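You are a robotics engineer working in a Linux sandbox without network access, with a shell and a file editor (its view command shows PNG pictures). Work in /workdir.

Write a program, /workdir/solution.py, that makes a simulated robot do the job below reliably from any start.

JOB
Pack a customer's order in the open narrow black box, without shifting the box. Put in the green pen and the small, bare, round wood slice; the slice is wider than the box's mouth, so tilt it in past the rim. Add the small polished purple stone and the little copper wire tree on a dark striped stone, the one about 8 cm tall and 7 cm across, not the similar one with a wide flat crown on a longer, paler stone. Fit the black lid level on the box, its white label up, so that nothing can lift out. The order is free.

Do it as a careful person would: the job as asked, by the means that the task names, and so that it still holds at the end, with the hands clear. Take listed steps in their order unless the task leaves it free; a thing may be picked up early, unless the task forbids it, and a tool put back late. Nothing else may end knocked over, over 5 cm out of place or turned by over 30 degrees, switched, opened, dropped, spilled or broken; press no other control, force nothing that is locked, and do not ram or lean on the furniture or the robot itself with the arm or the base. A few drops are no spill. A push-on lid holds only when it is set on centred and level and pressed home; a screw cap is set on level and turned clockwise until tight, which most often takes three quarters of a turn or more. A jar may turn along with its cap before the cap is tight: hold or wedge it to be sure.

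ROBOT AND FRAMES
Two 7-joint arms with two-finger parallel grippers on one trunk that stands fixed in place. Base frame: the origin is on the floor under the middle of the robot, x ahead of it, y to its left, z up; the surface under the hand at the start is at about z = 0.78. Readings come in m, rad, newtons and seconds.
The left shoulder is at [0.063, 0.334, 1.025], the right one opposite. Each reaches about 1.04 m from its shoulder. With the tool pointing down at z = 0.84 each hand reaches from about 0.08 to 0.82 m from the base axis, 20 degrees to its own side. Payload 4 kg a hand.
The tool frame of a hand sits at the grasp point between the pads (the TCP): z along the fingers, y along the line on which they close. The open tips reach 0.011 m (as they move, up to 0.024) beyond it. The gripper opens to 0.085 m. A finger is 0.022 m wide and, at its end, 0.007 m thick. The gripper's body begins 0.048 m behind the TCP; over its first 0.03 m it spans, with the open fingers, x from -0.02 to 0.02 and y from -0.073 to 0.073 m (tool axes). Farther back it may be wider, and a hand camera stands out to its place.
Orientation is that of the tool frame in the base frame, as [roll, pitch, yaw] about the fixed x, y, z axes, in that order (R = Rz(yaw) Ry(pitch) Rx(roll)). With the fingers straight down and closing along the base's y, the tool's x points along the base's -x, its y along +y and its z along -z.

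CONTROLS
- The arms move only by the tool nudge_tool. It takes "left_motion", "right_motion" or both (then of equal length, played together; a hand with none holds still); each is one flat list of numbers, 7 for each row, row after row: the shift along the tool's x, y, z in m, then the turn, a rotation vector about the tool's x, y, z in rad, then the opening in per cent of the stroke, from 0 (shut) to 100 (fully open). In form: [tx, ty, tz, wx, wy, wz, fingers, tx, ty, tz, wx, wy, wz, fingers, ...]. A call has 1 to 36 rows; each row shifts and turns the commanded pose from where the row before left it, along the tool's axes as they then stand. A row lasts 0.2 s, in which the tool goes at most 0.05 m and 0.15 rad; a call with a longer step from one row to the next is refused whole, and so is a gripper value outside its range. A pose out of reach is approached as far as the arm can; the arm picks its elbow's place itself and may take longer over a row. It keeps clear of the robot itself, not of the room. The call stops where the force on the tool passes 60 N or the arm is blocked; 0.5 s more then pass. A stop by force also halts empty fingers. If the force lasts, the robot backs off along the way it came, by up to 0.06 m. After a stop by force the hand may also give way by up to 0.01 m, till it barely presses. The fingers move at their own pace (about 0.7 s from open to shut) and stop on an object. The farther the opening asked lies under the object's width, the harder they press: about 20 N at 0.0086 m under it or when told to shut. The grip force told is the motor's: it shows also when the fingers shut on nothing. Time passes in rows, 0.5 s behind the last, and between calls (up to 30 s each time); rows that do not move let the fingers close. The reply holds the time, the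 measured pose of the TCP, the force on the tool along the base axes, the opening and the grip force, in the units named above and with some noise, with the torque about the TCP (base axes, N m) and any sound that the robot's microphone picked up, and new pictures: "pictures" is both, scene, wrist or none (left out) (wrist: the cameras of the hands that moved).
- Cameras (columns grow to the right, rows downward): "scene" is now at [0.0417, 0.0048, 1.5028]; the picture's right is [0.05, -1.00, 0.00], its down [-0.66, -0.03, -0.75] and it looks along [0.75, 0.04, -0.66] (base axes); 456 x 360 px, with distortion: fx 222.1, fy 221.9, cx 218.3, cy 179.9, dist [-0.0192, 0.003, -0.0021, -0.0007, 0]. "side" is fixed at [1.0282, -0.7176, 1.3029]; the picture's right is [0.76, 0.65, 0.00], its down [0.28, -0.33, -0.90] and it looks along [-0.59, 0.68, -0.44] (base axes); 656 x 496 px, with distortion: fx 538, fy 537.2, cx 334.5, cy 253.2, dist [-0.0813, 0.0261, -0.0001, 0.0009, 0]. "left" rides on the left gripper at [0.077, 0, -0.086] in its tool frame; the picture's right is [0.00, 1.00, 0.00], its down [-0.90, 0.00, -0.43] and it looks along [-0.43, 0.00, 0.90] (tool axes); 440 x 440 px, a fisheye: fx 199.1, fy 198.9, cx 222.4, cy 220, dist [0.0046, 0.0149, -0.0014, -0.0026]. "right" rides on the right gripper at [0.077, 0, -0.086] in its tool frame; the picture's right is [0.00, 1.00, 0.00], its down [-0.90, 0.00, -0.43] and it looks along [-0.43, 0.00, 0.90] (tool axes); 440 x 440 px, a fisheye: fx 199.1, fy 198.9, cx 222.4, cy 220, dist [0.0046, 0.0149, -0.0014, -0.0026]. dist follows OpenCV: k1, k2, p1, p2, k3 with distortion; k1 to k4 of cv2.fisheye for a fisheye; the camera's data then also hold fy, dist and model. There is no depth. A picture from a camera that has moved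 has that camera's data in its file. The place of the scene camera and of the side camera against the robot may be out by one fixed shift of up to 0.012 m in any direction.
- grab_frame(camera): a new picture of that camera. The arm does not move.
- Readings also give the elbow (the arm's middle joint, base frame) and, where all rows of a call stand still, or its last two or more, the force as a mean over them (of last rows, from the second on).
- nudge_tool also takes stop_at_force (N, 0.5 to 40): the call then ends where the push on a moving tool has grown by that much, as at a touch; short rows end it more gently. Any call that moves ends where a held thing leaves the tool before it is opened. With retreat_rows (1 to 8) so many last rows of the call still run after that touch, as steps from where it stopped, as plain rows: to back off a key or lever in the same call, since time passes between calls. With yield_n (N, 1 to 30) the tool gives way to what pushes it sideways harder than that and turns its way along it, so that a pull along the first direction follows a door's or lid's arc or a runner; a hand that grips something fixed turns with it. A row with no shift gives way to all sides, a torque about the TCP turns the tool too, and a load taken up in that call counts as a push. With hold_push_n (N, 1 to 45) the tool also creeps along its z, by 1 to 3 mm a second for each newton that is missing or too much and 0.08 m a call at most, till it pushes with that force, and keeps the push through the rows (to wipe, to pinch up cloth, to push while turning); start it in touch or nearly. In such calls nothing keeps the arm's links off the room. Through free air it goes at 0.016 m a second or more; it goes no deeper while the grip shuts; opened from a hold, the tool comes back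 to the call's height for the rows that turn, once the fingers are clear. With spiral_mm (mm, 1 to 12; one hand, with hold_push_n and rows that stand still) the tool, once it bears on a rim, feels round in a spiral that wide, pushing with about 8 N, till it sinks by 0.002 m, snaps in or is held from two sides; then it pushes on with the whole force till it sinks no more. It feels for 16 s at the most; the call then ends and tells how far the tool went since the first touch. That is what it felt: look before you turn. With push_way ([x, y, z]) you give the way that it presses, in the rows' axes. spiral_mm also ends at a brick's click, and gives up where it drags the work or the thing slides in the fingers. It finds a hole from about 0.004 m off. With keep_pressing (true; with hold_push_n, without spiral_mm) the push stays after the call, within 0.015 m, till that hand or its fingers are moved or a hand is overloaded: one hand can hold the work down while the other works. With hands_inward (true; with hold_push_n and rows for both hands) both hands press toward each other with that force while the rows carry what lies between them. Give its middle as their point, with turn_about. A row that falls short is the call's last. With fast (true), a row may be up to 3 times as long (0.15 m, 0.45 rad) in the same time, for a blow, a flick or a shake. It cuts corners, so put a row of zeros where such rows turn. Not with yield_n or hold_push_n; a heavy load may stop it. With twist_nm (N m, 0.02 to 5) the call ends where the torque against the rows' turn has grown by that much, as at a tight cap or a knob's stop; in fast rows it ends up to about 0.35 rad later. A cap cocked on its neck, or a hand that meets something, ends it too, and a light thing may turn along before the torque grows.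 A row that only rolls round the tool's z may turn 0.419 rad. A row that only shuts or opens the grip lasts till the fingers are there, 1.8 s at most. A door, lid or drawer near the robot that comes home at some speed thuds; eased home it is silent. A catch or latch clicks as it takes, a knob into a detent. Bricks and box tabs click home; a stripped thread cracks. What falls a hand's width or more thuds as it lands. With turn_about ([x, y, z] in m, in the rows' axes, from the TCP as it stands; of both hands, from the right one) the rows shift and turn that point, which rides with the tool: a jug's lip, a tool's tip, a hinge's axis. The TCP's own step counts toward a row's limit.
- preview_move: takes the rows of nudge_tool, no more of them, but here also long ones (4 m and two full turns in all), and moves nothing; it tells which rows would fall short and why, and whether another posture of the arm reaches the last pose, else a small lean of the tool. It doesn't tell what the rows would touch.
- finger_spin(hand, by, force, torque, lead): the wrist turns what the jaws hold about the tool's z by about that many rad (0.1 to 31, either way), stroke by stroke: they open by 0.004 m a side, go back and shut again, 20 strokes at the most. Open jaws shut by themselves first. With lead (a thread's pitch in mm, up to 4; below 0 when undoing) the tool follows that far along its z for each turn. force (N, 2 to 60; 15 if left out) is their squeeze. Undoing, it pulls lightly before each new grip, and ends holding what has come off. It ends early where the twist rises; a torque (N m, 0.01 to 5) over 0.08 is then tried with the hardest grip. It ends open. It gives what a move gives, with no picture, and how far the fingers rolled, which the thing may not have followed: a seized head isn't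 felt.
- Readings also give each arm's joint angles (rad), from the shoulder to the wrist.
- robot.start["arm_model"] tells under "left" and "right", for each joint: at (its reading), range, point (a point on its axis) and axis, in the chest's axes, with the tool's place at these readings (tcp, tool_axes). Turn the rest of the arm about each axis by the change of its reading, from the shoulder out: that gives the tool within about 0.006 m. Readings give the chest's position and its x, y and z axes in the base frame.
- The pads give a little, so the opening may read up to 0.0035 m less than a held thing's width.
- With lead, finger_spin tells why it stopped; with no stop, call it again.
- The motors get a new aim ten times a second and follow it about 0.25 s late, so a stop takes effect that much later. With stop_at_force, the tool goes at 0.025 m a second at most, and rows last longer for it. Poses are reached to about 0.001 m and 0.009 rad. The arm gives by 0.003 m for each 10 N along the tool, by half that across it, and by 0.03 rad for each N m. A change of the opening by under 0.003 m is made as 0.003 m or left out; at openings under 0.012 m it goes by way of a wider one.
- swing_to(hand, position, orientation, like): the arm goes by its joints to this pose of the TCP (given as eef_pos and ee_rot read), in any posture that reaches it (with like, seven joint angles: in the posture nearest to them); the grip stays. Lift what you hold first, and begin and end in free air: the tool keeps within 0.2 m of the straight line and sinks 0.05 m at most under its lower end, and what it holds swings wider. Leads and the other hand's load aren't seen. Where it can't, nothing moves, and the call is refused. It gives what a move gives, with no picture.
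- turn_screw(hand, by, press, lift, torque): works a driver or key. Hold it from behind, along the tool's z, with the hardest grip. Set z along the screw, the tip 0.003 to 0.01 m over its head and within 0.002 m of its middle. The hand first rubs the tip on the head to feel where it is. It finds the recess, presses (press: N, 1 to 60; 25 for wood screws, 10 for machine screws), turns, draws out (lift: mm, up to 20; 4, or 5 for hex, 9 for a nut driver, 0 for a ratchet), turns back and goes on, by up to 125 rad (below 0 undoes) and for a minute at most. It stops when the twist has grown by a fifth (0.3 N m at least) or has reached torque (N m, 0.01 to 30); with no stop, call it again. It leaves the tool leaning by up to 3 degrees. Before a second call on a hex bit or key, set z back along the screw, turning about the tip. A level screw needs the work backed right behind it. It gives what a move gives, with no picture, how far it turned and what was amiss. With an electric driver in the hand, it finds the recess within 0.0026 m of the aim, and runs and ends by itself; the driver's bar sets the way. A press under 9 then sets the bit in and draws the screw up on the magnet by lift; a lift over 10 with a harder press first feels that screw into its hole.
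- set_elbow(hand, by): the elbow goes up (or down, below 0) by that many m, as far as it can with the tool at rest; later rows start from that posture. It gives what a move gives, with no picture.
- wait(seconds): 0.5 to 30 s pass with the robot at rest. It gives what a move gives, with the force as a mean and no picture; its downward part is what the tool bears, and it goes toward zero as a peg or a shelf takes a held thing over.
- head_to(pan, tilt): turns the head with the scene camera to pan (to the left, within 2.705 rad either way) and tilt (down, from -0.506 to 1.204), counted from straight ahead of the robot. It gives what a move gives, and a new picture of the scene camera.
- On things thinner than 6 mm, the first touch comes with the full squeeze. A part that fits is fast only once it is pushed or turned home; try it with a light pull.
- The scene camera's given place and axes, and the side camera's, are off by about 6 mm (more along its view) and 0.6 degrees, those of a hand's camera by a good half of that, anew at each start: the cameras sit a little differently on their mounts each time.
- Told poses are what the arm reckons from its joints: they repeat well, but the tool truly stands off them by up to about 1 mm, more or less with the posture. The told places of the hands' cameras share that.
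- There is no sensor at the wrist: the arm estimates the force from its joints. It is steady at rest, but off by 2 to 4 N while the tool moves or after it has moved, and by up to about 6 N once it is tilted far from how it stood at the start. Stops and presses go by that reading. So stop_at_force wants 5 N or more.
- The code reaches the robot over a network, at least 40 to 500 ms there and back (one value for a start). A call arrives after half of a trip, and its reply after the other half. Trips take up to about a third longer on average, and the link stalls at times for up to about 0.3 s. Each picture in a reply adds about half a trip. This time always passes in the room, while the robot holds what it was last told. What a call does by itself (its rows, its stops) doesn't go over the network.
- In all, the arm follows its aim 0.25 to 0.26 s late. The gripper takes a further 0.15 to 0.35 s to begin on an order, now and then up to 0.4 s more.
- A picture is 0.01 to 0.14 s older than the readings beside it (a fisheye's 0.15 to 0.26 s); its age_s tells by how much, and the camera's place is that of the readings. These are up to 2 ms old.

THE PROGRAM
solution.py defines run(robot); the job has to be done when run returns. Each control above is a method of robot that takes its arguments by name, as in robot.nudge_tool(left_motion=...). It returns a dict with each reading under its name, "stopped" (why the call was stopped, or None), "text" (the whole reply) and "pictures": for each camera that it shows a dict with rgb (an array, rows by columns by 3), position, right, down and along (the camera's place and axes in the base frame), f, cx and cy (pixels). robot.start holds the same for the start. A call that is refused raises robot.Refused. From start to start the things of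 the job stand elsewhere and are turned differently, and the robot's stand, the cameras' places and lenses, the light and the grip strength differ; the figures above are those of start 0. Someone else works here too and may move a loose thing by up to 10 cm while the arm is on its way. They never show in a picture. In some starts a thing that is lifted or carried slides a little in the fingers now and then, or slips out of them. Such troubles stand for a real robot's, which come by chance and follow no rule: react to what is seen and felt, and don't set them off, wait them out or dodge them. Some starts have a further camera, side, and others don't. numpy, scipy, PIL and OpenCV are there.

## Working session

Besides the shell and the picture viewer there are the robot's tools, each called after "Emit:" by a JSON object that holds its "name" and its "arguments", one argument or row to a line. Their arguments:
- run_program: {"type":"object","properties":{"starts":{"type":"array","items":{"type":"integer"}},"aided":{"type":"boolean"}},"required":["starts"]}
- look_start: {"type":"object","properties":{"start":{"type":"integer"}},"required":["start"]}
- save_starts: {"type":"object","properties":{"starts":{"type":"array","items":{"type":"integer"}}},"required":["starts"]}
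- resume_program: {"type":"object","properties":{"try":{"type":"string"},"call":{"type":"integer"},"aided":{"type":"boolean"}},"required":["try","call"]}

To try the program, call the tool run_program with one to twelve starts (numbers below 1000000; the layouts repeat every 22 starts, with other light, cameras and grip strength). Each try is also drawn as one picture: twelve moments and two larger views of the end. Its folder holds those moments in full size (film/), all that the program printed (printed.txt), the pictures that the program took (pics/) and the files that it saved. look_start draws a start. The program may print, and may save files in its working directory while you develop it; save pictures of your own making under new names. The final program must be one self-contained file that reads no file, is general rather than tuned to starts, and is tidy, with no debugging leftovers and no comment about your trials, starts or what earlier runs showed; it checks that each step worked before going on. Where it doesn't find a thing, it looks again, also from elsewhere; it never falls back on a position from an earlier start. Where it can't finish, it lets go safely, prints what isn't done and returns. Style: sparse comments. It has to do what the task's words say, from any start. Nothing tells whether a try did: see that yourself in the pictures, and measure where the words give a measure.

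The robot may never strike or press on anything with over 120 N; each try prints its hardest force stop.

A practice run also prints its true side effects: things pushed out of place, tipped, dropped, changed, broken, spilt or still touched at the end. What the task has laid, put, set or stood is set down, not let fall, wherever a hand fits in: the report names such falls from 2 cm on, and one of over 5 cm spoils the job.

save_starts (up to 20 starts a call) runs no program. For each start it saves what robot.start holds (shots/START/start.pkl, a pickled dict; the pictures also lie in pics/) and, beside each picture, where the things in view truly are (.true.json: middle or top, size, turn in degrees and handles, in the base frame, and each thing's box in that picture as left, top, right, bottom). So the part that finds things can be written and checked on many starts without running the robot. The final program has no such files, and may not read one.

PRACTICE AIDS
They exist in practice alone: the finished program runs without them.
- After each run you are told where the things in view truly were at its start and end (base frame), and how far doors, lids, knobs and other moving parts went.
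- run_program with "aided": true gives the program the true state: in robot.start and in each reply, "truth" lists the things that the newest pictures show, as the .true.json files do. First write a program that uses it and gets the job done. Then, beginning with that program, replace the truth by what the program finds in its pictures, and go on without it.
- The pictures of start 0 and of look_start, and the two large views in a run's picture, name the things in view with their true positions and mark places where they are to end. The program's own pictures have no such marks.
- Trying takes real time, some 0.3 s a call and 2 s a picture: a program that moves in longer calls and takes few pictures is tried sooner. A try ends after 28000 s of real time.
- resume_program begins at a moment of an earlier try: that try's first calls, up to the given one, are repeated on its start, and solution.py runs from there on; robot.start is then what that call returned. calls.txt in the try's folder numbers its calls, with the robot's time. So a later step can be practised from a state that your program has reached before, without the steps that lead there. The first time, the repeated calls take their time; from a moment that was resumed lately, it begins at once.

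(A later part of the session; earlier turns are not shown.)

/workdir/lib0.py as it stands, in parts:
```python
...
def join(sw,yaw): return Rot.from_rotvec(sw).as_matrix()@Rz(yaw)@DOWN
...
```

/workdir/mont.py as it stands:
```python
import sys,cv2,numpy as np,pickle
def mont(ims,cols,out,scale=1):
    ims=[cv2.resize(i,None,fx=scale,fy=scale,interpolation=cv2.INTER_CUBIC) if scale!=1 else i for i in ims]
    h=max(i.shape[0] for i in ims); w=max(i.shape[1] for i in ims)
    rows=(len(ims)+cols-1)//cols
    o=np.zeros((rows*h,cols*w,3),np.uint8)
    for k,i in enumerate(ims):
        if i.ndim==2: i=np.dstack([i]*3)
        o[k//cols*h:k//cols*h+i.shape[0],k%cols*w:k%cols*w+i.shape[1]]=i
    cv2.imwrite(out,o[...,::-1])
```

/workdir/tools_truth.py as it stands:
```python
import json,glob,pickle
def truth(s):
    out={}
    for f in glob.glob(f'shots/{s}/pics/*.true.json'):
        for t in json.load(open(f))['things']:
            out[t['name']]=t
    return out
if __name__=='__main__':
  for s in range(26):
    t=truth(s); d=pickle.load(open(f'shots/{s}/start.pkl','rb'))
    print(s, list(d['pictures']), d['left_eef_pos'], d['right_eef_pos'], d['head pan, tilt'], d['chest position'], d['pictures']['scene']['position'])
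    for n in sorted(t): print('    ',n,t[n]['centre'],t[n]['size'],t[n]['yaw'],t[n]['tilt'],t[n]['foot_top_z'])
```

```bash
cd /workdir; mkdir -p src; cat > src/a_geom.py <<'E'
"""Packs pen, purple stone, wood slice and wire tree into the black box and fits the lid."""
from collections import namedtuple
from functools import lru_cache
from itertools import product

import cv2
import numpy as np
from scipy.optimize import least_squares
from scipy.spatial.transform import Rotation

TABLE = 0.78
# Length, width and height. A thing's frame lies under its middle, with x along its length.
SIZE = {
    "box": (0.162, 0.067, 0.097),
    "lid": (0.170, 0.075, 0.028),
    "pen": (0.142, 0.012, 0.010),
    "stone": (0.028, 0.022, 0.014),
    "slice": (0.068, 0.068, 0.014),
    "tree": (0.073, 0.059, 0.079),
}
INNER = (0.079, 0.0315)
FLOOR = 0.003
RIM = SIZE["box"][2]

SHOULDER = {"left": np.array([0.063, 0.334, 1.025]), "right": np.array([0.063, -0.334, 1.025])}
OUTWARD = {"left": 1, "right": -1}
UPPER_ARM, FOREARM, WRIST = 0.4208, 0.3145, 0.3095
STROKE = 0.0852
CAMERA = np.array([0.077, 0.0, -0.086])
TRAVEL = TABLE + 0.125


# ---------------------------------------------------------------- poses

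def turn(x=0.0, y=0.0, z=0.0):
    T = np.eye(4)
    T[:3, :3] = cv2.Rodrigues(np.array([x, y, z], float))[0]
    return T


def shift(x=0.0, y=0.0, z=0.0):
    T = np.eye(4)
    T[:3, 3] = x, y, z
    return T


def on_table(x, y, yaw=0.0):
    return shift(x, y, TABLE) @ turn(z=yaw)


def apply(T, points):
    return np.asarray(points) @ T[:3, :3].T + T[:3, 3]


def inverse(T):
    return np.linalg.inv(T)


def heading(T):
    return np.arctan2(T[1, 0], T[0, 0])


def wrap(angle):
    return (angle + np.pi) % (2 * np.pi) - np.pi


def unit(v):
    return v / (np.linalg.norm(v, axis=-1, keepdims=True) + 1e-12)


DOWN = turn(y=np.pi)
HALF_TURN = turn(z=np.pi)


def lean_and_yaw(T):
    axis = np.cross([0, 0, -1], T[:3, 2])
    lean = unit(axis) * np.arctan2(np.linalg.norm(axis), -T[2, 2])
    return lean, heading(turn(*-lean) @ T @ DOWN)


def tool_pose(position, lean, yaw):
    return shift(*position) @ turn(*lean) @ turn(z=yaw) @ DOWN


# ---------------------------------------------------------------- the arm and its hand

def posture(hand, T):
    """Shoulder-to-wrist distance, wrist bend and wrist roll, with the elbow up and a little out."""
    wrist = T[:3, 3] - WRIST * T[:3, 2]
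    span = np.linalg.norm(wrist - SHOULDER[hand])
    way = (wrist - SHOULDER[hand]) / span
    d = np.clip(span, 0.2, 0.73)
    along = (d * d + UPPER_ARM ** 2 - FOREARM ** 2) / (2 * d)
    side = unit(np.array([-way[1], way[0], 0.0]))
    out = 0.8 * np.cross(way, side) + 0.6 * OUTWARD[hand] * side
    forearm = unit((d - along) * way - np.sqrt(UPPER_ARM ** 2 - along ** 2) * out) @ T[:3, :3]
    return span, np.arccos(np.clip(forearm[2], -1, 1)), np.arctan2(forearm[1], -forearm[0]) % (2 * np.pi)


def strain(hand, T):
    """0 for an easy pose, rising toward the arm's limits, infinite beyond them."""
    span, bend, roll = posture(hand, T)
    roll = abs(roll - np.pi)
    if not (0.33 < span < 0.715 and 0.6 < bend < 1.92 and roll < 2.7):
        return np.inf
    excess = (span - 0.66) / 0.055, (0.42 - span) / 0.09, (bend - 1.7) / 0.3, (0.9 - bend) / 0.3, (roll - 2.1) / 0.6
    return sum(max(e, 0.0) ** 2 for e in excess)


def tip_reach(gap):
    return np.sqrt(0.0571 ** 2 - (gap / 2 - 0.005) ** 2) - 0.032


def block(low, high, spacing):
    axes = [np.linspace(a, b, int(np.ceil((b - a) / spacing)) + 1) for a, b in zip(low, high)]
    return np.array(list(product(*axes)))


@lru_cache(maxsize=None)
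def hand_points(gap):
    """Points on the outside of the gripper, in the tool frame."""
    y, z = gap / 2, tip_reach(gap)
    knuckle = np.interp(gap, [0, 0.03, 0.064, 0.085], [0.062, 0.066, 0.069, 0.069])
    knuckle_z = np.interp(gap, [0, 0.03, 0.064, 0.085], [-0.063, -0.070, -0.079, -0.087])
    outline = np.array([
        (0.011, y, z), (0.011, y + 0.007, z), (0.011, y + 0.007, z - 0.006), (0.009, y + 0.014, z - 0.007),
        (0.011, y + 0.014, z - 0.038), (0.014, y + 0.029, z - 0.045), (0.016, y + 0.032, z - 0.052),
        (0.016, knuckle, knuckle_z), (0.016, knuckle - 0.003, knuckle_z - 0.008), (0.022, 0.040, -0.085),
        (0.034, 0.030, -0.100)])
    edge = np.vstack([np.linspace(a, b, int(np.linalg.norm(b - a) / 0.008) + 2) for a, b in zip(outline, outline[1:])])
    parts = [edge * (sx, sy, 1) for sx in (-1, 0, 1) for sy in (-1, 1)]
    parts.append(block((-0.02, -y - 0.01, z - 0.045), (0.02, y + 0.01, z - 0.045), 0.02))
    parts.append(block((-0.058, -0.02, -0.125), (-0.03, 0.02, -0.085), 0.02))
    parts.append(block((0.06, -0.018, -0.12), (0.1, 0.018, -0.082), 0.02))
    parts.append(block((-0.08, -0.045, -0.18), (0.08, 0.045, -0.155), 0.04))
    ring = np.linspace(0, 2 * np.pi, 12, endpoint=False)
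    for depth in np.arange(-0.11, -0.36, -0.04):
        parts.append(np.column_stack([0.047 * np.cos(ring), 0.047 * np.sin(ring), np.full(12, depth)]))
    return np.vstack(parts)


@lru_cache(maxsize=None)
def thing_points(name):
    length, width, height = SIZE[name]
    if name == "slice":
        ring = np.linspace(0, 2 * np.pi, 24, endpoint=False)
        return np.array([(length / 2 * np.cos(a), width / 2 * np.sin(a), z) for a in ring for z in (0, height)])
    return block((-length / 2, -width / 2, 0), (length / 2, width / 2, height), 0.02)


def distance_to(name, pose, points):
    half = np.array(SIZE[name]) / 2
    local = apply(inverse(pose), points) - (0, 0, half[2])
    if name in ("slice", "tree"):
        out = np.column_stack([np.hypot(local[:, 0], local[:, 1]) - half[0], abs(local[:, 2]) - half[2]])
    else:
        out = abs(local) - half
    return (np.linalg.norm(np.maximum(out, 0), axis=1) + np.minimum(out.max(1), 0)).min()
E
cat > src/c_plan.py <<'E'


# ---------------------------------------------------------------- planning

# pose: the tool in the thing's frame; opening: the gap on the way in; width: the gap that holds it.
Grip = namedtuple("Grip", "pose opening width cost")
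# target: where the thing is to be let go, in the box's frame or (for a stop-over) on the table.
Plan = namedtuple("Plan", "cost hand grip target")

PEN_SLOPE = np.radians(26)
SLICE_SLOPE = np.radians(50)
TREE_TURN = np.radians(10)
TREE_CROWN = np.array([0.003, 0.001, 0.0])


def grip_at(point, yaw, width, opening, tips, pitch=0.0, roll=0.0, cost=0.0):
    """Fingers that close along the y of a frame turned by yaw, their lowest corner at height tips."""
    attitude = turn(z=yaw) @ turn(x=roll) @ turn(y=pitch) @ DOWN
    end = tip_reach(width)
    corners = apply(attitude, [(x, y, 0.006) for x in (-0.011, 0.011) for y in (-width / 2, width / 2)])
    pose = shift(point[0], point[1], tips - corners[:, 2].min()) @ attitude @ shift(z=0.006 - end)
    return [Grip(pose @ flip, opening, width, cost) for flip in (np.eye(4), HALF_TURN)]


def packing_grips(name):
    grips = []
    if name == "pen":
        for yaw, reach, opening in product((0, np.pi), (0.048, 0.035), (0.035, 0.024)):
            cost = (0.048 - reach) * 60 + (0.035 - opening) * 40
            grips += grip_at((reach * np.cos(yaw), 0), yaw, 0.011, opening, 0.002, PEN_SLOPE, cost=cost)
    elif name == "stone":
        for yaw, pitch in product(np.radians([0, -20, 20, 90]), np.radians([0, -15, 15, -30, 30])):
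            cost = abs(pitch) + 0.6 * abs(yaw)
            grips += grip_at((0, 0), yaw, 0.022 + 0.006 * abs(np.sin(yaw)), 0.045, 0.002, pitch, cost=cost)
    elif name == "slice":
        for yaw, pitch in product(np.radians(np.arange(0, 360, 15)), (SLICE_SLOPE, SLICE_SLOPE - 0.1)):
            grips += grip_at((0, 0), yaw, 0.068, STROKE, 0.002, pitch, cost=4 * (SLICE_SLOPE - pitch))
    elif name == "tree":
        for pitch in np.radians([0, -8, 8]):
            grips += grip_at(TREE_CROWN, TREE_TURN - np.pi / 2, 0.065, STROKE, 0.046, pitch, cost=5 * abs(pitch))
    else:
        for reach, pitch in product((0, -0.02, 0.02), np.radians([0, -12, 12, -24, 24])):
            grips += grip_at((reach, 0), 0, 0.075, STROKE, 0.008, pitch, cost=3 * abs(pitch) + 40 * abs(reach))
    return grips


def shifting_grips(name):
    grips = []
    pitches = np.radians([0, -15, 15, -30, 30])
    if name == "pen":
        for reach, pitch, roll in product((0, -0.025, 0.025), pitches, np.radians([0, -12, 12])):
            grips += grip_at((reach, 0), 0, 0.011, 0.03, 0.002, pitch, roll, abs(pitch) + 3 * abs(roll) + 20 * abs(reach))
    elif name == "slice":
        for yaw, pitch in product(np.radians(np.arange(0, 180, 15)), pitches):
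            grips += grip_at((0, 0), yaw, 0.068, STROKE, 0.002, pitch, cost=abs(pitch))
    elif name == "tree":
        for pitch, roll in product(pitches, np.radians([0, 12, 22, 28])):
            grips += grip_at((-0.007, -0.006), TREE_TURN, 0.045, 0.07, 0.038, pitch, roll, abs(pitch) + abs(roll) + 0.3)
        for pitch in pitches:
            grips += grip_at(TREE_CROWN, TREE_TURN - np.pi / 2, 0.065, STROKE, 0.046, pitch, cost=abs(pitch))
    else:
        grips = packing_grips(name)
    return grips


def packing_attitudes(name, grip, end):
    """Ways to hold the tool over the box, in its frame, each with a cost. The slice goes to the given end."""
    along = [turn(z=yaw) @ DOWN for yaw in (np.pi / 2, -np.pi / 2)]
    if name == "pen":
        ways = [turn(z=yaw + skew) @ DOWN for yaw in (0, np.pi) for skew in (-0.15, 0.15)]
        return [(T, 0.0 if (T @ inverse(grip.pose))[0, 3] * end < 0 else 0.5) for T in ways]
    if name == "stone":
        return [(turn(y=-end * lean) @ T, 2 * (0.35 - lean)) for T in along for lean in (0.35, 0.2, 0.0)]
    if name == "slice":
        return [(turn(y=-end * lean) @ T, 5 * (0.35 - lean)) for T in along for lean in (0.35, 0.2, 0.0)]
    if name == "tree":
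        places = [(turn(z=-TREE_TURN) if end > 0 else turn(z=np.pi - TREE_TURN), 0.0)]
    else:
        places = [(np.eye(4), 0.0), (HALF_TURN, 0.0)]
    return [(T @ shift(*-grip.pose[:3, 3]) @ grip.pose, cost) for T, cost in places]


def way_in(name, held, width, attitude, end):
    """Tool poses in the box's frame, from above the rim down to where the thing meets the floor."""
    load = apply(attitude @ held, thing_points(name))
    body = apply(attitude, hand_points(round(width + 0.005, 3)))
    middle = (load.min(0) + load.max(0)) / 2
    top = max(RIM + 0.012 - load[:, 2].min(), RIM + 0.012 - body[:, 2].min())
    if name == "lid":
        bottom = RIM + 0.002 - SIZE["lid"][2] - load[:, 2].min()
        return [shift(-middle[0], -middle[1], z) @ attitude for z in (top, bottom)]
    if name == "pen":
        low_end = load[load[:, 2].argmin(), 0]
        x = np.sign(low_end) * (INNER[0] - 0.009) - low_end
        return [shift(x, 0, z) @ attitude for z in (top, RIM - 0.017)]
    bottom = FLOOR - min(load[:, 2].min(), body[:, 2].min())
    wanted = (-end if name == "tree" else end) * (0.045 if name != "tree" else 0.04) - middle[0]
    if name == "tree":
        bottom += 0.004
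        load, middle[1] = load * (0.9, 1, 1), apply(attitude @ held, (0, 0, 0))[1]
    points = np.vstack([load, body])
    poses = []
    for z in np.linspace(top, bottom, 9):
        inside = points[points[:, 2] + min(z, top - 0.03) < RIM + 0.001, 0]
        low, high = -INNER[0] + 0.004 - inside.min(), INNER[0] - 0.004 - inside.max()
        x = np.clip(wanted, low, high) if low < high else (low + high) / 2
        poses.append(shift(x, -middle[1], z) @ attitude)
    return poses


def raised(T, grip, name):
    """The same pose, lifted until hand and load pass over everything on the bench."""
    points = np.vstack([hand_points(STROKE), hand_points(0.0), apply(inverse(grip.pose), thing_points(name))])
    return shift(z=max(TRAVEL - apply(T, points)[:, 2].min(), 0)) @ T


class Bench:
    """What is known of the things on the bench, and the moves that it allows."""

    def __init__(self):
        self.things = {}
        self.front, self.back, self.right = 0.40, 0.67, -0.40

    def clearance(self, points, ignore, among_stock=False):
        gaps = [distance_to(name, pose, points) for name, pose in self.things.items() if name != ignore]
        if not among_stock:
            beyond = points[:, 0] - (self.back - 0.015)
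            above = points[:, 2] - TABLE - np.clip(0.115 + 1.2 * (beyond - 0.03), 0.115, 0.3)
            gaps.append(np.maximum(-beyond, above).min())
        return min(gaps, default=1.0)

    def grip_cost(self, hand, name, pose, grip):
        T = pose @ grip.pose
        cost = strain(hand, T)
        if cost < np.inf:
            cost += strain(hand, raised(T, grip, name)) + grip.cost
        if cost == np.inf:
            return cost
        among_stock = name == "tree" and pose[0, 3] > self.back - 0.01
        points = apply(T, np.vstack([hand_points(grip.opening), hand_points(round(grip.width, 3))]))
        room = self.clearance(points, name, among_stock)
        if room < 0.002:
            return np.inf
        if among_stock:
            # The stock stands in rows, so the fingers have most room in front and behind.
            cost += 6 * abs(T[1, 1]) + 40 * max(points[:, 0].max() - pose[0, 3] - 0.05, 0)
        return cost + 3 * max(1 - room / 0.018, 0) ** 2

    def packing_cost(self, hand, name, grip, attitude, end):
        box = self.things["box"]
        way = way_in(name, inverse(grip.pose), grip.width, attitude, end)
        cost = strain(hand, raised(box @ way[0], grip, name)) + strain(hand, box @ way[-1])
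        if cost < np.inf:
            points = apply(box @ way[-1], hand_points(round(grip.width, 3)))
            if self.clearance(points[points[:, 2] > TABLE + RIM], "box", among_stock=name != "slice") < 0.002:
                return np.inf
        return cost

    def packing_plan(self, name, end, pose=None, hands=SHOULDER):
        pose = self.things[name] if pose is None else pose
        best = None
        for hand in hands:
            picks = [(self.grip_cost(hand, name, pose, grip), grip) for grip in packing_grips(name)]
            for pick, grip in sorted(picks, key=lambda p: p[0]):
                if pick >= (best.cost if best else np.inf):
                    break
                for attitude, extra in packing_attitudes(name, grip, end):
                    cost = pick + extra + self.packing_cost(hand, name, grip, attitude, end)
                    if cost < (best.cost if best else np.inf):
                        best = Plan(cost, hand, grip, attitude)
        return best

    def free_spots(self, name):
        """Poses on the open bench for a stop-over, the most roomy and nearest to the middle first."""
        half = SIZE[name][0] / 2
        spots = []
        yaws = (0.0,) if name == "slice" else np.radians(np.arange(0, 360 if name == "tree" else 180, 45))
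        for x, y, yaw in product(np.arange(self.front + 0.05, self.back - 0.06, 0.03), np.arange(-0.3, 0.5, 0.04), yaws):
            pose = on_table(x, y, yaw)
            points = apply(pose, thing_points(name))
            room = min(self.clearance(points, name), 2.5 * (points[:, 0].min() - self.front), y - half - self.right)
            if room > 0.025:
                spots.append((abs(y - self.things["box"][1, 3] / 2) - 6 * min(room, 0.07), pose))
        return [pose for _, pose in sorted(spots, key=lambda s: s[0])]

    def shifting_plan(self, name, end):
        """A move to a spot on the bench from which the thing can then be packed."""
        grips = shifting_grips(name)
        picks = [(self.grip_cost(hand, name, self.things[name], grip), hand, grip) for hand in SHOULDER for grip in grips]
        picks = sorted((p for p in picks if p[0] < np.inf), key=lambda p: p[0])[:8]
        best, tried = None, 0
        for spot in self.free_spots(name)[:120] if picks else ():
            cost, hand, grip = min(((c + self.grip_cost(h, name, spot, g), h, g) for c, h, g in picks), key=lambda p: p[0])
            if cost >= (best.cost if best else np.inf):
                continue
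            onward = self.packing_plan(name, end, spot)
            if onward and cost + onward.cost < (best.cost if best else np.inf):
                best = Plan(cost + onward.cost, hand, grip, spot)
            tried += 1
            if best and tried >= 16:
                break
        return best
E
cat > t7.py <<'E'
import time,sys
exec(open('src/a_geom.py').read()); exec(open('src/c_plan.py').read())
from tools_truth import truth
NAMES={'black packing box':'box','black packing box lid':'lid','pen':'pen','tumbled amethyst':'stone','small wood slice':'slice','little copper tree':'tree'}
OFF={0:(.05,0),1:(.05,.05),2:(.05,.05),3:(.1,.1),4:(0,0.05),5:(.1,.1),6:(.05,0),7:(.05,.05),8:(.05,.1),9:(.05,.05),10:(.05,.05),11:(.05,.1),12:(.05,.05),13:(.05,0),14:(.1,.05),15:(0,.1),16:(.1,.1),17:(.05,.05),18:(0,.05),19:(.05,.05),20:(.05,.1),21:(0,.05)}
def bench(s):
    b=Bench()
    for n,t in truth(s).items():
        if n in NAMES: b.things[NAMES[n]]=on_table(*t['centre'][:2],np.radians(t['yaw']+(90 if 'box' in n else 0)))
    b.back=0.67+OFF[s][0]; b.front=b.back-0.335; b.right=-0.49+OFF[s][1]
    return b
if __name__=='__main__':
  for s in range(22):
   for end in (1,-1):
    b=bench(s); out=[]; t0=time.time()
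    for n in ('pen','stone','slice','tree','lid'):
        p=b.packing_plan(n,end)
        if p: out.append('%s %s%.1f'%(n,p.hand[0],p.cost))
        else:
            p=b.shifting_plan(n,end); out.append('%s VIA %s'%(n,'%s%.1f'%(p.hand[0],p.cost) if p else 'NONE'))
        del b.things[n]
    print(s,end,' | '.join(out),'%.0fs'%(time.time()-t0))
E
python3 t7.py
```

```text
0 1 pen l0.0 | stone r0.3 | slice r0.8 | tree VIA r2.5 | lid l0.0 0s
0 -1 pen l0.2 | stone r0.1 | slice r0.6 | tree VIA r2.5 | lid l0.0 0s
1 1 pen VIA l0.0 | stone l0.8 | slice l0.0 | tree VIA l1.1 | lid l0.8 1s
1 -1 pen VIA l0.0 | stone l0.9 | slice l0.0 | tree VIA l1.1 | lid l0.8 1s
2 1 pen l0.4 | stone r0.1 | slice VIA l2.8 | tree VIA NONE | lid l0.0 1s
2 -1 pen l0.0 | stone r0.4 | slice VIA l2.9 | tree VIA NONE | lid l0.0 1s
3 1 pen r1.2 | stone r0.0 | slice r0.0 | tree VIA l2.7 | lid l0.0 0s
3 -1 pen r0.7 | stone l0.3 | slice l0.1 | tree VIA l2.7 | lid l0.0 0s
4 1 pen VIA r0.0 | stone r0.4 | slice l1.0 | tree l0.0 | lid l0.6 1s
4 -1 pen VIA r0.0 | stone r0.0 | slice r1.1 | tree l0.0 | lid l0.6 1s
5 1 pen l0.9 | stone r0.8 | slice l0.2 | tree VIA l2.7 | lid l0.2 0s
5 -1 pen l0.4 | stone r0.9 | slice r0.9 | tree VIA l3.7 | lid l0.2 0s
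6 1 pen r0.3 | stone r0.0 | slice r0.0 | tree VIA NONE | lid VIA NONE 0s
6 -1 pen l0.2 | stone r0.3 | slice r0.5 | tree VIA NONE | lid VIA NONE 0s
7 1 pen r0.7 | stone r1.2 | slice r0.0 | tree VIA l3.0 | lid l0.7 0s
7 -1 pen r0.2 | stone l1.2 | slice l0.0 | tree VIA l3.3 | lid l0.7 0s
8 1 pen l0.7 | stone l0.1 | slice l0.0 | tree VIA l2.4 | lid l0.1 0s
8 -1 pen l0.7 | stone r0.4 | slice r0.1 | tree VIA l2.4 | lid l0.1 0s
9 1 pen l0.5 | stone r0.3 | slice l0.0 | tree l0.0 | lid l0.0 0s
9 -1 pen l0.4 | stone r0.0 | slice r0.0 | tree l0.0 | lid l0.0 0s
10 1 pen VIA r0.0 | stone r0.6 | slice l0.0 | tree VIA l3.3 | lid l0.0 1s
10 -1 pen VIA r0.1 | stone l0.8 | slice l0.0 | tree VIA l3.2 | lid l0.0 1s
11 1 pen VIA r1.3 | stone r2.1 | slice l0.0 | tree VIA l5.5 | lid l0.0 1s
11 -1 pen VIA r1.1 | stone r1.0 | slice r0.0 | tree VIA l5.6 | lid l0.0 1s
12 1 pen l0.0 | stone r0.1 | slice r0.0 | tree l0.0 | lid l0.2 0s
12 -1 pen l0.0 | stone r0.1 | slice l0.0 | tree l0.0 | lid l0.2 0s
13 1 pen r0.0 | stone r0.3 | slice r0.6 | tree l0.9 | lid l0.4 0s
13 -1 pen r0.3 | stone r0.0 | slice l0.0 | tree l0.0 | lid l0.4 0s
14 1 pen l0.0 | stone r0.7 | slice l0.0 | tree VIA l3.3 | lid l0.0 0s
14 -1 pen l0.0 | stone r0.0 | slice l0.0 | tree VIA l3.2 | lid l0.0 0s
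15 1 pen l0.0 | stone r0.8 | slice r0.3 | tree l0.2 | lid l0.3 0s
15 -1 pen l0.0 | stone l0.3 | slice l0.0 | tree l0.2 | lid l0.3 0s
16 1 pen l1.7 | stone r0.6 | slice l0.2 | tree VIA l2.9 | lid l0.0 0s
16 -1 pen l1.7 | stone r0.6 | slice l0.0 | tree VIA l2.7 | lid l0.0 0s
17 1 pen l0.1 | stone l1.5 | slice l0.0 | tree l0.2 | lid l0.0 0s
17 -1 pen l0.1 | stone l2.2 | slice l1.3 | tree l0.2 | lid l0.0 0s
18 1 pen r0.1 | stone r0.2 | slice r0.1 | tree r3.1 | lid l0.2 0s
18 -1 pen r0.3 | stone r0.1 | slice l0.0 | tree l3.1 | lid l0.2 0s
19 1 pen l0.2 | stone r0.7 | slice l0.1 | tree r1.0 | lid l0.0 0s
19 -1 pen l0.2 | stone r0.0 | slice r0.0 | tree r0.2 | lid l0.0 0s
20 1 pen l0.0 | stone r0.6 | slice l0.0 | tree VIA l2.7 | lid l1.6 0s
20 -1 pen l0.0 | stone l0.7 | slice l0.0 | tree VIA l2.7 | lid l1.6 0s
21 1 pen l0.5 | stone r0.0 | slice l0.0 | tree l0.2 | lid l0.0 0s
21 -1 pen l0.5 | stone r0.0 | slice l0.0 | tree l0.1 | lid l0.0 0s
```

```bash
cd /workdir; cat > src/d_move.py <<'E'


# ---------------------------------------------------------------- moving

class Trouble(Exception):
    """A step did not work out; the caller looks again and tries anew."""


class Arms:
    def __init__(self, robot):
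        self.robot = robot
        self.state = robot.start
        self.opening = {hand: STROKE for hand in SHOULDER}

    def pose(self, hand):
        T = shift(*self.state[hand + "_eef_pos"])
        T[:3, :3] = Rotation.from_euler("xyz", self.state[hand + "_ee_rot"]).as_matrix()
        return T

    def gap(self, hand):
        return self.state[hand + "_finger_gap"]

    def path(self, hand, goals, step, spin):
        """Evenly spaced poses through the goals, turning the way that the wrist's end stops allow."""
        poses = [self.pose(hand)]
        roll = np.pi + OUTWARD[hand] * self.state[hand + "_joint angles"][6]
        for goal in goals:
            a, b = poses[-1][:3, 3], goal[:3, 3]
            (lean_a, yaw_a), (lean_b, yaw_b) = lean_and_yaw(poses[-1]), lean_and_yaw(goal)
            swing = wrap(yaw_b - yaw_a)

            def at(t):
                return tool_pose(a + (b - a) * t, lean_a + (lean_b - lean_a) * t, yaw_a + swing * t)

            rolls = [posture(hand, at(t))[2] for t in np.linspace(0, 1, 12)]
            reached = roll + np.unwrap(rolls)[-1] - rolls[0]
            if abs(swing) > 0.25 or np.linalg.norm(b - a) > 0.16:
                laps = np.round((reached - rolls[-1]) / (2 * np.pi))
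                swing, reached = swing + 2 * np.pi * laps, reached - 2 * np.pi * laps
            roll = reached
            count = max(np.linalg.norm(b - a) / step, (abs(swing) + np.linalg.norm(lean_b - lean_a)) / spin, 1)
            poses += [at(t) for t in np.linspace(0, 1, int(np.ceil(count)) + 1)[1:]]
        return poses

    def rows(self, hand, poses):
        steps = [inverse(a) @ b for a, b in zip(poses, poses[1:])]
        fingers = float(np.clip(100 * self.opening[hand] / STROKE, 0, 100))
        return [[*S[:3, 3], *Rotation.from_matrix(S[:3, :3]).as_rotvec(), fingers] for S in steps]

    def play(self, paths, **options):
        """Runs the paths of one or both hands together. Returns why the robot stopped early, or None."""
        count = max(len(poses) for poses in paths.values())
        rows = {hand: self.rows(hand, poses + poses[-1:] * (count - len(poses))) for hand, poses in paths.items()}
        for first in range(0, count - 1, 36):
            motions = {hand + "_motion": [float(v) for row in r[first:first + 36] for v in row] for hand, r in rows.items()}
            self.state = self.robot.nudge_tool(**motions, **options)
            if self.state["stopped"]:
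                break
        return self.state["stopped"]

    def miss(self, hand, goal):
        error = inverse(goal) @ self.pose(hand)
        return np.linalg.norm(error[:3, 3]) + 0.1 * Rotation.from_matrix(error[:3, :3]).magnitude()

    def go(self, hand, *goals, step=0.04, spin=0.14):
        stopped = self.play({hand: self.path(hand, goals, step, spin)})
        if not stopped and self.miss(hand, goals[-1]) > 0.006:
            stopped = self.play({hand: self.path(hand, goals[-1:], step, spin)})
        if stopped or self.miss(hand, goals[-1]) > 0.01:
            raise Trouble(f"the {hand} hand did not get there ({stopped})")

    def settle(self, hand, goal):
        """Takes out the last millimetre of error."""
        for _ in range(3):
            here = self.pose(hand)
            if self.miss(hand, goal) < 0.0009:
                break
            error = inverse(here) @ goal
            part = here @ shift(*0.7 * error[:3, 3]) @ turn(*0.7 * Rotation.from_matrix(error[:3, :3]).as_rotvec())
            self.play({hand: [here, part, part]})

    def feel(self, hand, *goals, force=6.0):
        """Moves slowly through the goals until something is touched. Returns whether it was."""
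        return bool(self.play({hand: self.path(hand, goals, 0.005, 0.04)}, stop_at_force=force))

    def fingers(self, hand, opening):
        self.opening[hand] = min(max(opening, 0.0), STROKE)
        self.play({hand: [self.pose(hand)] * 4})
        return self.gap(hand)

    def lift(self, hand, height, **options):
        self.go(hand, shift(z=height) @ self.pose(hand), **options)
E
cat > src/x_aided.py <<'E'


NAMES={'black packing box':'box','black packing box lid':'lid','pen':'pen','tumbled amethyst':'stone','small wood slice':'slice','little copper tree':'tree'}
import pickle
LOG=open('log.txt','w'); SHOTS=[]
def log(*a): print(*a,file=LOG,flush=True)
def parked(hand): return tool_pose((0.25,0.52*OUTWARD[hand],1.13),np.zeros(3),-OUTWARD[hand]*-1.2)

class Job:
    def __init__(self, robot):
        self.robot=robot; self.arms=Arms(robot); self.bench=Bench(); self.active=None; self.raw={}; self.packed=[]
        self.take(robot.start)
        self.bench.back=0.72; self.bench.front=0.39; self.bench.right=-0.42
    def take(self,r):
        for t in r['truth']:
            if t['name'] in NAMES:
                n=NAMES[t['name']]; self.raw[n]=t
                if n not in self.packed: self.bench.things[n]=on_table(*t['centre'][:2],np.radians(t['yaw']+(90 if 'box' in t['name'] else 0)))
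    def look(self,cam,tag):
        r=self.robot.grab_frame(camera=cam); self.take(r)
        d=dict(r['pictures'][cam]); d.update(tag=tag,cam=cam,truth=r['truth'],poses={h:self.arms.pose(h) for h in SHOULDER},gaps={h:self.arms.gap(h) for h in SHOULDER}); SHOTS.append(d)
    def rel(self,n,T=None):
        t=self.raw[n]; B=self.bench.things['box'] if T is None else T
        return '%s %s yaw %.0f tilt %s z %s'%(n,np.round(apply(inverse(B),t['centre'])*1000),t['yaw']-np.degrees(heading(B)),t['tilt'],t['foot_top_z'])
    def use(self,hand):
        if self.active and self.active!=hand: self.arms.go(self.active,parked(self.active))
        self.active=hand
    def pick(self,name,plan):
        arms,hand,grip=self.arms,plan.hand,plan.grip
        self.use(hand)
        arms.opening[hand]=grip.opening
        T=self.bench.things[name]@grip.pose
        arms.go(hand,raised(T,grip,name)); old=self.bench.things[name]
        self.look(hand,'pre '+name)
        if np.abs(old-self.bench.things[name]).max()>0.004: raise Trouble('moved')
        arms.go(hand,shift(z=SIZE[name][2]*0.6+0.01)@T); arms.settle(hand,shift(z=SIZE[name][2]*0.6+0.01)@T)
        t=arms.feel(hand,T)
        g=arms.fingers(hand,grip.width-0.011)
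        log('pick',name,hand,'touch',t,'miss %.4f'%arms.miss(hand,T),'gap',g,arms.state[hand+'_gripper_force'])
        arms.go(hand,raised(T,grip,name),step=0.02)
        self.look(hand,'held '+name)
        log('  held',arms.gap(hand),self.rel(name,arms.pose(hand)@inverse(grip.pose)))
        if arms.gap(hand)<grip.width-0.008: raise Trouble('lost')
    def pack(self,name,end):
        arms=self.arms
        plan=self.bench.packing_plan(name,end)
        if plan is None:
            plan=self.bench.shifting_plan(name,end); hand=plan.hand
            self.pick(name,plan); T=plan.target@plan.grip.pose
            arms.go(hand,raised(T,plan.grip,name),shift(z=0.015)@T,step=0.03,spin=0.12)
            arms.feel(hand,shift(z=-0.002)@T); arms.fingers(hand,plan.grip.opening)
            arms.go(hand,raised(T,plan.grip,name)); self.look(hand,'shifted '+name); log('  shifted',self.rel(name,plan.target))
            return False
        hand,grip=plan.hand,plan.grip
        self.pick(name,plan); box=self.bench.things['box']
        way=[box@T for T in way_in(name,inverse(grip.pose),grip.width,plan.target,end)]
        arms.go(hand,raised(way[0],grip,name),way[0],step=0.03,spin=0.12); arms.settle(hand,way[0])
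        self.look(hand,'over '+name); log('  over',arms.gap(hand),self.rel(name,arms.pose(hand)@inverse(grip.pose)))
        if arms.gap(hand)<grip.width-0.008: raise Trouble('lost')
        t=arms.feel(hand,*way[1:])
        self.look(hand,'down '+name)
        log('  down touch',t,np.round((arms.pose(hand)-way[-1])[:3,3]*1000,1),self.rel(name),'|',self.rel('box',box))
        arms.fingers(hand,arms.gap(hand)+0.006)
        z=arms.pose(hand)[2,3]
        t=arms.feel(hand,*[T for T in way[::-1] if T[2,3]>z+0.002])
        arms.go(hand,raised(way[0],grip,name))
        self.packed.append(name); del self.bench.things[name]
        self.look(hand,'after '+name); log('  after',t,' | '.join(self.rel(n) for n in self.packed),'|',self.rel('box',box))
        return True

def run(robot):
    job=Job(robot); arms=job.arms
    arms.play({h:arms.path(h,[parked(h)],0.04,0.14) for h in SHOULDER})
    try:
        for name in ('pen','stone','slice','tree','lid'):
            for _ in range(5):
                try:
                    if job.pack(name,1): break
                except Trouble as e:
                    log('TROUBLE',e); arms.fingers(job.active,STROKE)
    finally:
        pickle.dump(SHOTS,open('log.pkl','wb'))
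E
cat src/a_geom.py src/c_plan.py src/d_move.py src/x_aided.py > solution.py
```

```text
(no output)
```

Emit:
{"name": "run_program", "arguments": {
  "starts": [9,13],
  "aided": true
}}

```text
start 9: the program ran to its end; ended at 255 s after 123 calls; force stops 0; side effects: tumbled amethyst on the floor; picture: runs/010_start9/film.png
truly, at the start (base frame, m): pen middle [0.5, -0.108, 0.785], turned 49.0 degrees; black packing box middle [0.425, 0.083, 0.828], turned 22.0 degrees; small wood slice middle [0.588, -0.238, 0.787], turned 170.0 degrees; little copper tree middle [0.602, 0.028, 0.82], turned 119.0 degrees; tumbled amethyst middle [0.481, -0.334, 0.787], turned -42.0 degrees; black packing box lid middle [0.559, 0.438, 0.794], turned -104.0 degrees
truly, at the end (base frame, m): pen middle [0.403, 0.07, 0.788], turned -71.0 degrees; black packing box middle [0.425, 0.082, 0.828], turned 21.0 degrees; small wood slice middle [0.412, 0.117, 0.809], turned -145.0 degrees; little copper tree middle [0.439, 0.06, 0.826], turned 87.0 degrees; tumbled amethyst middle [0.059, -0.588, 0.007], turned -68.0 degrees; black packing box lid middle [0.425, 0.083, 0.891], turned -159.0 degrees; flat copper tree middle [0.758, 0.139, 0.821], turned -90.0 degrees; small bead plant middle [0.742, -0.036, 0.815], turned -90.0 degrees; trailing bead plant middle [0.753, 0.253, 0.837], turned -90.0 degrees; garnet chip tree middle [0.762, -0.141, 0.821], turned -90.0 degrees; bronze bead tree middle [0.848, 0.013, 0.82], turned -90.0 degrees; black chip tree middle [0.826, -0.087, 0.838], turned -90.0 degrees; lime bead wisteria middle [0.862, 0.106, 0.85], turned -90.0 degrees

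start 13: the program ran to its end; ended at 186 s after 110 calls; force stops 0; side effects: none; picture: runs/010_start13/film.png
truly, at the start (base frame, m): pen middle [0.427, -0.39, 0.785], turned -83.0 degrees; black packing box middle [0.586, -0.017, 0.828], turned 79.0 degrees; small wood slice middle [0.442, -0.237, 0.787], turned -23.0 degrees; little copper tree middle [0.617, 0.182, 0.82], turned 29.0 degrees; tumbled amethyst middle [0.62, -0.319, 0.787], turned 75.0 degrees; black packing box lid middle [0.416, 0.251, 0.794], turned 176.0 degrees; jade carving middle [0.77, -0.408, 0.854], turned -90.0 degrees; bead lavender pot middle [0.757, -0.327, 0.833], turned -90.0 degrees; amber chip tree middle [0.794, -0.269, 0.862], turned -90.0 degrees; garnet chip tree middle [0.762, -0.191, 0.821], turned -90.0 degrees; white pitted pebble middle [0.768, -0.409, 0.822], turned -90.0 degrees
truly, at the end (base frame, m): pen middle [0.421, -0.38, 0.784], turned -85.0 degrees; black packing box middle [0.587, -0.017, 0.828], turned 80.0 degrees; small wood slice middle [0.551, -0.011, 0.81], turned 123.0 degrees; little copper tree middle [0.608, -0.02, 0.824], turned 157.0 degrees; tumbled amethyst middle [0.554, -0.005, 0.791], turned 76.0 degrees; black packing box lid middle [0.588, -0.017, 0.866], turned -100.0 degrees; small bead plant middle [0.742, -0.086, 0.815], turned -90.0 degrees; flat copper tree middle [0.758, 0.089, 0.821], turned -90.0 degrees; garnet chip tree middle [0.762, -0.191, 0.821], turned -90.0 degrees; black chip tree middle [0.826, -0.137, 0.838], turned -90.0 degrees; bronze bead tree middle [0.848, -0.037, 0.82], turned -90.0 degrees; lime bead wisteria middle [0.862, 0.056, 0.85], turned -90.0 degrees; trailing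 bead plant middle [0.753, 0.203, 0.837], turned -90.0 degrees; amber chip tree middle [0.794, -0.269, 0.862], turned -90.0 degrees; mixed chip tree middle [0.86, 0.183, 0.843], turned -90.0 degrees; gold wire tree middle [0.913, -0.088, 0.87], turned -90.0 degrees
```

```bash
cd /workdir; cat runs/010_start9/log.txt runs/010_start13/log.txt | sed 's/\. /,/g; s/  */ /g; s/\.\]/]/g'
```

```text
pick pen left touch False miss 0.0014 gap 0.0116 40.3
 held 0.0116 pen [-0, 3, 5] yaw 3 tilt 2 z [0.905, 0.915]
 over 0.0112 pen [1,3,4] yaw 4 tilt 29 z [0.887, 0.961]
 down touch True [-0, 0.4 -1.9] pen [-7,17, 8] yaw -186 tilt 54 z [0.78, 0.796] | box [ 0, 0,48] yaw -90 tilt 0 z [0.78, 0.877]
 after False pen [-7,17, 8] yaw -186 tilt 54 z [0.78, 0.796] | box [ 0, 0,48] yaw -90 tilt 0 z [0.78, 0.877]
pick stone right touch False miss 0.0013 gap 0.0216 35.4
TROUBLE the right hand did not get there (stopped in row 7 (right hand): the held thing left the tool; the commanded pose is now the measured one)
TROUBLE moved
pick stone right touch False miss 0.0012 gap 0.0112 0.1
 held 0.0112 stone [ -2, -1,-898] yaw 0 tilt 180 z [0.0, 0.014]
TROUBLE lost
pick stone right touch False miss 0.0004 gap 0.0112 0.1
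 held 0.0112 stone [ -1, -0,-897] yaw -0 tilt 180 z [0.0, 0.014]
TROUBLE lost
pick stone right touch False miss 0.0012 gap 0.0112 0.1
 held 0.0112 stone [ -1, 0,-899] yaw -0 tilt 180 z [0.0, 0.014]
TROUBLE lost
pick slice left touch False miss 0.0009 gap 0.0676 37.1
 held 0.0676 slice [-0,-0, 7] yaw -0 tilt 0 z [0.907, 0.922]
 over 0.0676 slice [ 0,-0, 7] yaw -0 tilt 53 z [0.879, 0.96]
 down touch False [-0.3 1.3 0.5] slice [31, 0,34] yaw -247 tilt 53 z [0.774, 0.855] | box [ 0, 0,48] yaw -90 tilt 0 z [0.78, 0.877]
 after False pen [-7,17, 8] yaw -186 tilt 54 z [0.78, 0.796] | slice [34,-1,29] yaw -255 tilt 37 z [0.779, 0.839] | box [ 0, 0,48] yaw -90 tilt 0 z [0.78, 0.877]
pick tree left touch False miss 0.0004 gap 0.0656 39.0
 held 0.0648 tree [ 0, 1,39] yaw -3 tilt 2 z [0.903, 0.985]
 over 0.0648 tree [ 0, 0,39] yaw -3 tilt 2 z [0.887, 0.969]
 down touch True [ 0.2 -3.4 4.5] tree [-22, 0, 50] yaw -11 tilt 1 z [0.79, 0.871] | box [ 0, 1,48] yaw -91 tilt 0 z [0.78, 0.877]
 after False pen [-3,25, 8] yaw -182 tilt 53 z [0.779, 0.797] | slice [37,-0,29] yaw -256 tilt 37 z [0.779, 0.839] | tree [-26, -5, 46] yaw -23 tilt 7 z [0.781, 0.871] | box [-1, 0,48] yaw -91 tilt 0 z [0.78, 0.877]
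pick lid left touch False miss 0.0024 gap 0.0708 32.4
 held 0.0708 lid [-1,-0,12] yaw -90 tilt 1 z [0.903, 0.933]
 over 0.0708 lid [-0,-0,13] yaw -90 tilt 0 z [0.887, 0.917]
 down touch True [ 0.3 0.5 27.7] lid [ 1, -0,111] yaw -270 tilt 0 z [0.877, 0.905] | box [-0,-0,48] yaw -90 tilt 0 z [0.78, 0.877]
 after False pen [-3,25, 8] yaw -182 tilt 53 z [0.779, 0.797] | slice [37,-0,29] yaw -256 tilt 37 z [0.779, 0.839] | tree [-26, -5, 46] yaw -24 tilt 7 z [0.781, 0.871] | lid [ 1, -0,111] yaw -270 tilt 0 z [0.877, 0.905] | box [-0,-0,48] yaw -90 tilt 0 z [0.78, 0.877]
pick pen right touch False miss 0.0035 gap 0.0 25.4
TROUBLE the right hand did not get there (stopped in row 3 (right hand): the held thing left the tool; the commanded pose is now the measured one)
TROUBLE moved
pick pen right touch False miss 0.0040 gap 0.0 24.9
TROUBLE the right hand did not get there (stopped in row 3 (right hand): the held thing left the tool; the commanded pose is now the measured one)
TROUBLE moved
pick pen right touch False miss 0.0031 gap 0.0 25.1
TROUBLE the right hand did not get there (stopped in row 3 (right hand): the held thing left the tool; the commanded pose is now the measured one)
pick stone right touch False miss 0.0016 gap 0.0216 32.0
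 held 0.0216 stone [ 1,-0, 6] yaw -1 tilt 0 z [0.904, 0.918]
 over 0.0216 stone [0,0,6] yaw -1 tilt 11 z [0.888, 0.906]
 down touch False [ 0.3 -0.7 1.2] stone [33, 0,12] yaw -91 tilt 11 z [0.783, 0.801] | box [ 0, 0,48] yaw -90 tilt 0 z [0.78, 0.877]
 after False stone [33, 0,11] yaw -90 tilt 0 z [0.784, 0.798] | box [ 0, 0,48] yaw -90 tilt 0 z [0.78, 0.877]
pick slice right touch False miss 0.0013 gap 0.068 32.7
 held 0.068 slice [1,2,7] yaw -1 tilt 0 z [0.908, 0.922]
 over 0.068 slice [1,2,7] yaw -1 tilt 53 z [0.882, 0.96]
 down touch False [-0.9 -0.6 -0.9] slice [33, 0,34] yaw -46 tilt 51 z [0.776, 0.851] | box [ 0, 0,48] yaw -90 tilt 0 z [0.78, 0.877]
 after False stone [35,-5,11] yaw -92 tilt 0 z [0.784, 0.798] | slice [35, 1,30] yaw -48 tilt 40 z [0.777, 0.844] | box [ 0, 0,48] yaw -90 tilt 0 z [0.78, 0.877]
pick tree left touch False miss 0.0012 gap 0.0652 34.1
 held 0.0652 tree [ 1,-0,39] yaw -0 tilt 0 z [0.904, 0.983]
 over 0.0652 tree [-0,-2,39] yaw -1 tilt 1 z [0.888, 0.968]
 down touch False [ 0.3 -0.4 -0.2] tree [-22, -1, 46] yaw -10 tilt 0 z [0.786, 0.866] | box [ 2, 0,48] yaw -90 tilt 0 z [0.78, 0.877]
 after False stone [35,-6,11] yaw -94 tilt 0 z [0.784, 0.798] | slice [36, 0,30] yaw -47 tilt 39 z [0.776, 0.844] | tree [-21, -1, 44] yaw -13 tilt 0 z [0.784, 0.863] | box [-1,-0,48] yaw -89 tilt 0 z [0.78, 0.877]
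pick lid left touch False miss 0.0014 gap 0.0731 28.2
 held 0.0731 lid [ 0, 0,14] yaw 270 tilt 0 z [0.904, 0.933]
 over 0.0731 lid [ 0, 0,13] yaw -90 tilt 0 z [0.888, 0.917]
 down touch True [ 0, -0.4 26.9] lid [ -1, -0,111] yaw -270 tilt 0 z [0.877, 0.905] | box [ 0, 0,48] yaw -90 tilt 0 z [0.78, 0.877]
 after False stone [35,-6,11] yaw -94 tilt 0 z [0.784, 0.798] | slice [36, 0,30] yaw -47 tilt 39 z [0.776, 0.844] | tree [-21, -1, 44] yaw -13 tilt 0 z [0.784, 0.863] | lid [-1,-0,86] yaw -270 tilt 0 z [0.852, 0.88] | box [ 0, 0,48] yaw -90 tilt 0 z [0.78, 0.877]
```

```bash
cd /workdir; sed -n 18,34p runs/010_start9/calls.txt | cut -c1-160; python3 -c "
from mont import *
L=pickle.load(open('runs/010_start9/log.pkl','rb'))
print([l['tag'] for l in L])
T=lambda l,n:[(t['centre'],t['tilt']) for t in l['truth'] if n in t['name']]
for l in L[5:8]: print(l['tag'],T(l,'amethyst'))
pick=[l for l in L if l['tag'] in ('held pen','over pen','over slice','after slice','held tree','over tree','after tree','held lid','over lid','down lid','after lid')]
mont([l['rgb'][:360,20:420] for l in pick+[L[5]]],4,'v/a.png',0.95)
"
```

```text
18 45.4 s nudge_tool
19 45.9 s grab_frame
20 49.6 s nudge_tool
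21 52.5 s nudge_tool
22 53.0 s grab_frame
23 54.8 s nudge_tool
24 56.2 s nudge_tool
25 57.5 s nudge_tool
26 59.3 s nudge_tool
27 61.5 s nudge_tool
28 63.9 s nudge_tool
29 66.5 s nudge_tool
30 68.2 s nudge_tool
31 68.8 s grab_frame
32 71.2 s nudge_tool
33 78.1 s nudge_tool
34 78.6 s grab_frame
['pre pen', 'held pen', 'over pen', 'down pen', 'after pen', 'pre stone', 'pre stone', 'pre stone', 'held stone', 'pre stone', 'held stone', 'pre stone', 'held stone', 'pre slice', 'held slice', 'over slice', 'down slice', 'after slice', 'pre tree', 'held tree', 'over tree', 'down tree', 'after tree', 'pre lid', 'held lid', 'over lid', 'down lid', 'after lid']
pre stone [([0.481, -0.334, 0.787], 0)]
pre stone [([0.059, -0.588, 0.007], 180)]
pre stone [([0.059, -0.588, 0.007], 180)]
```

View /workdir/v/a.png

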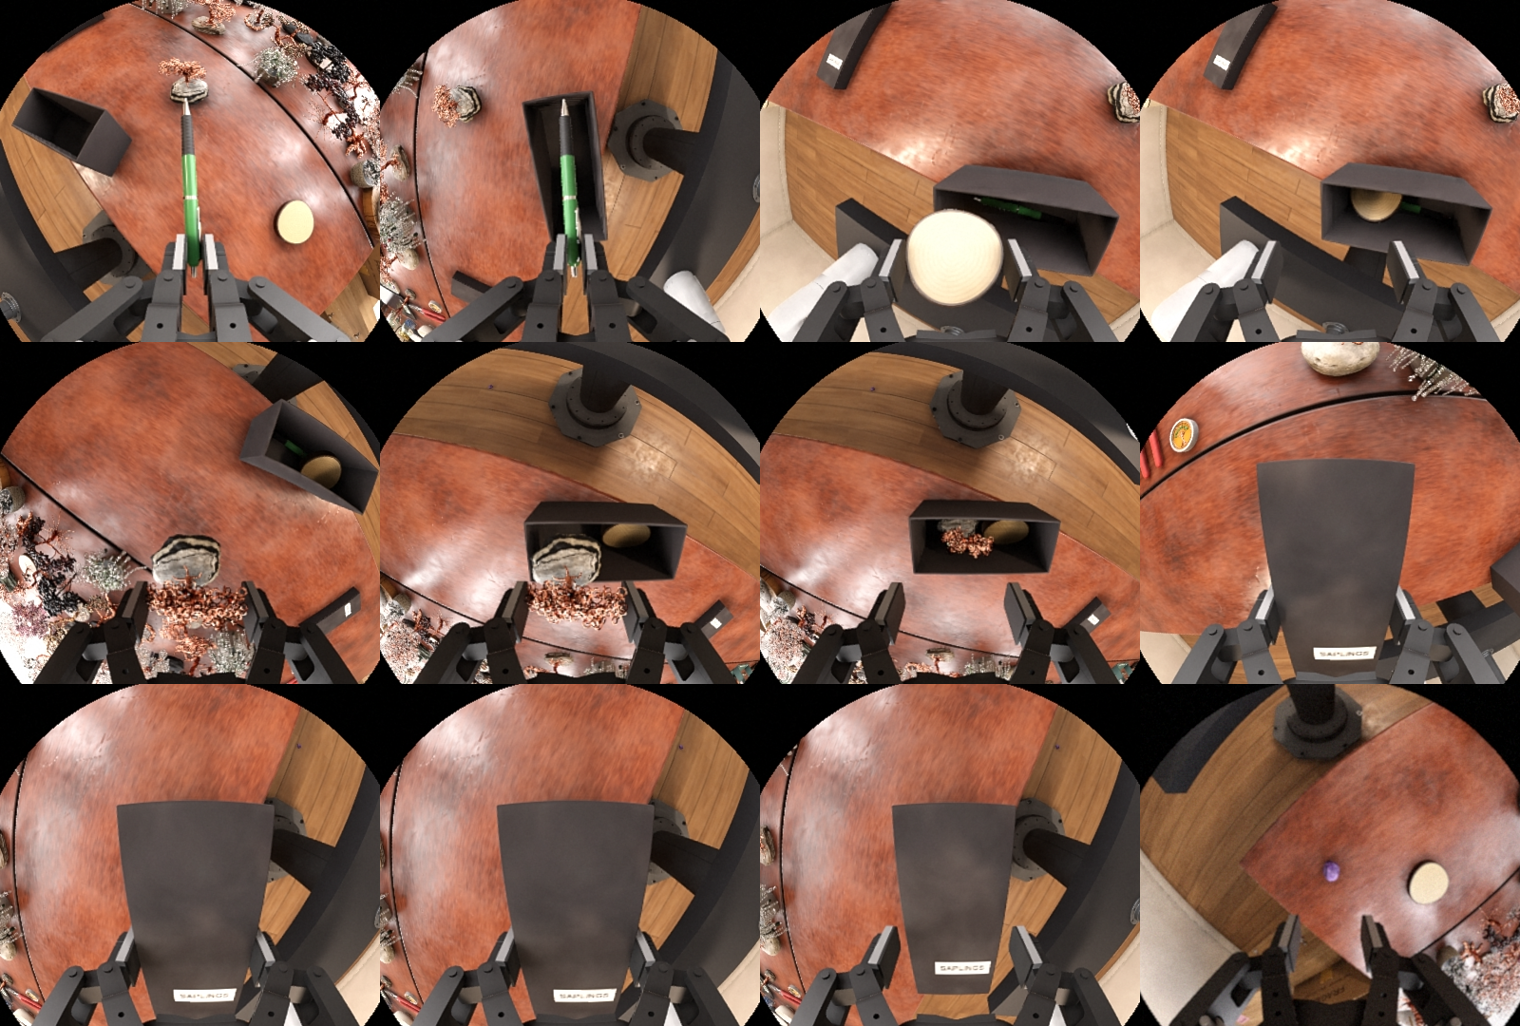

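```bash
cd /workdir; cat > src/x_test.py <<'E'

def run(robot):
    arms=Arms(robot); h='right'
    def st():
        r=robot.grab_frame(camera=h)
        t=[t for t in r['truth'] if 'amethyst' in t['name']]
        if t: print(arms.gap(h),arms.state[h+'_gripper_force'],np.round(apply(inverse(arms.pose(h)),t[0]['centre'])*1000),t[0]['yaw'],t[0]['tilt'],t[0]['centre'])
    st()
    arms.fingers(h,0.011); st()
    for i in range(6):
        s=arms.play({h:arms.path(h,[shift(z=0.025)@arms.pose(h)],0.02,0.1)})
        if s: print(s)
        st()
E
cat src/a_geom.py src/c_plan.py src/d_move.py src/x_test.py > solution.py
```

```text
(no output)
```

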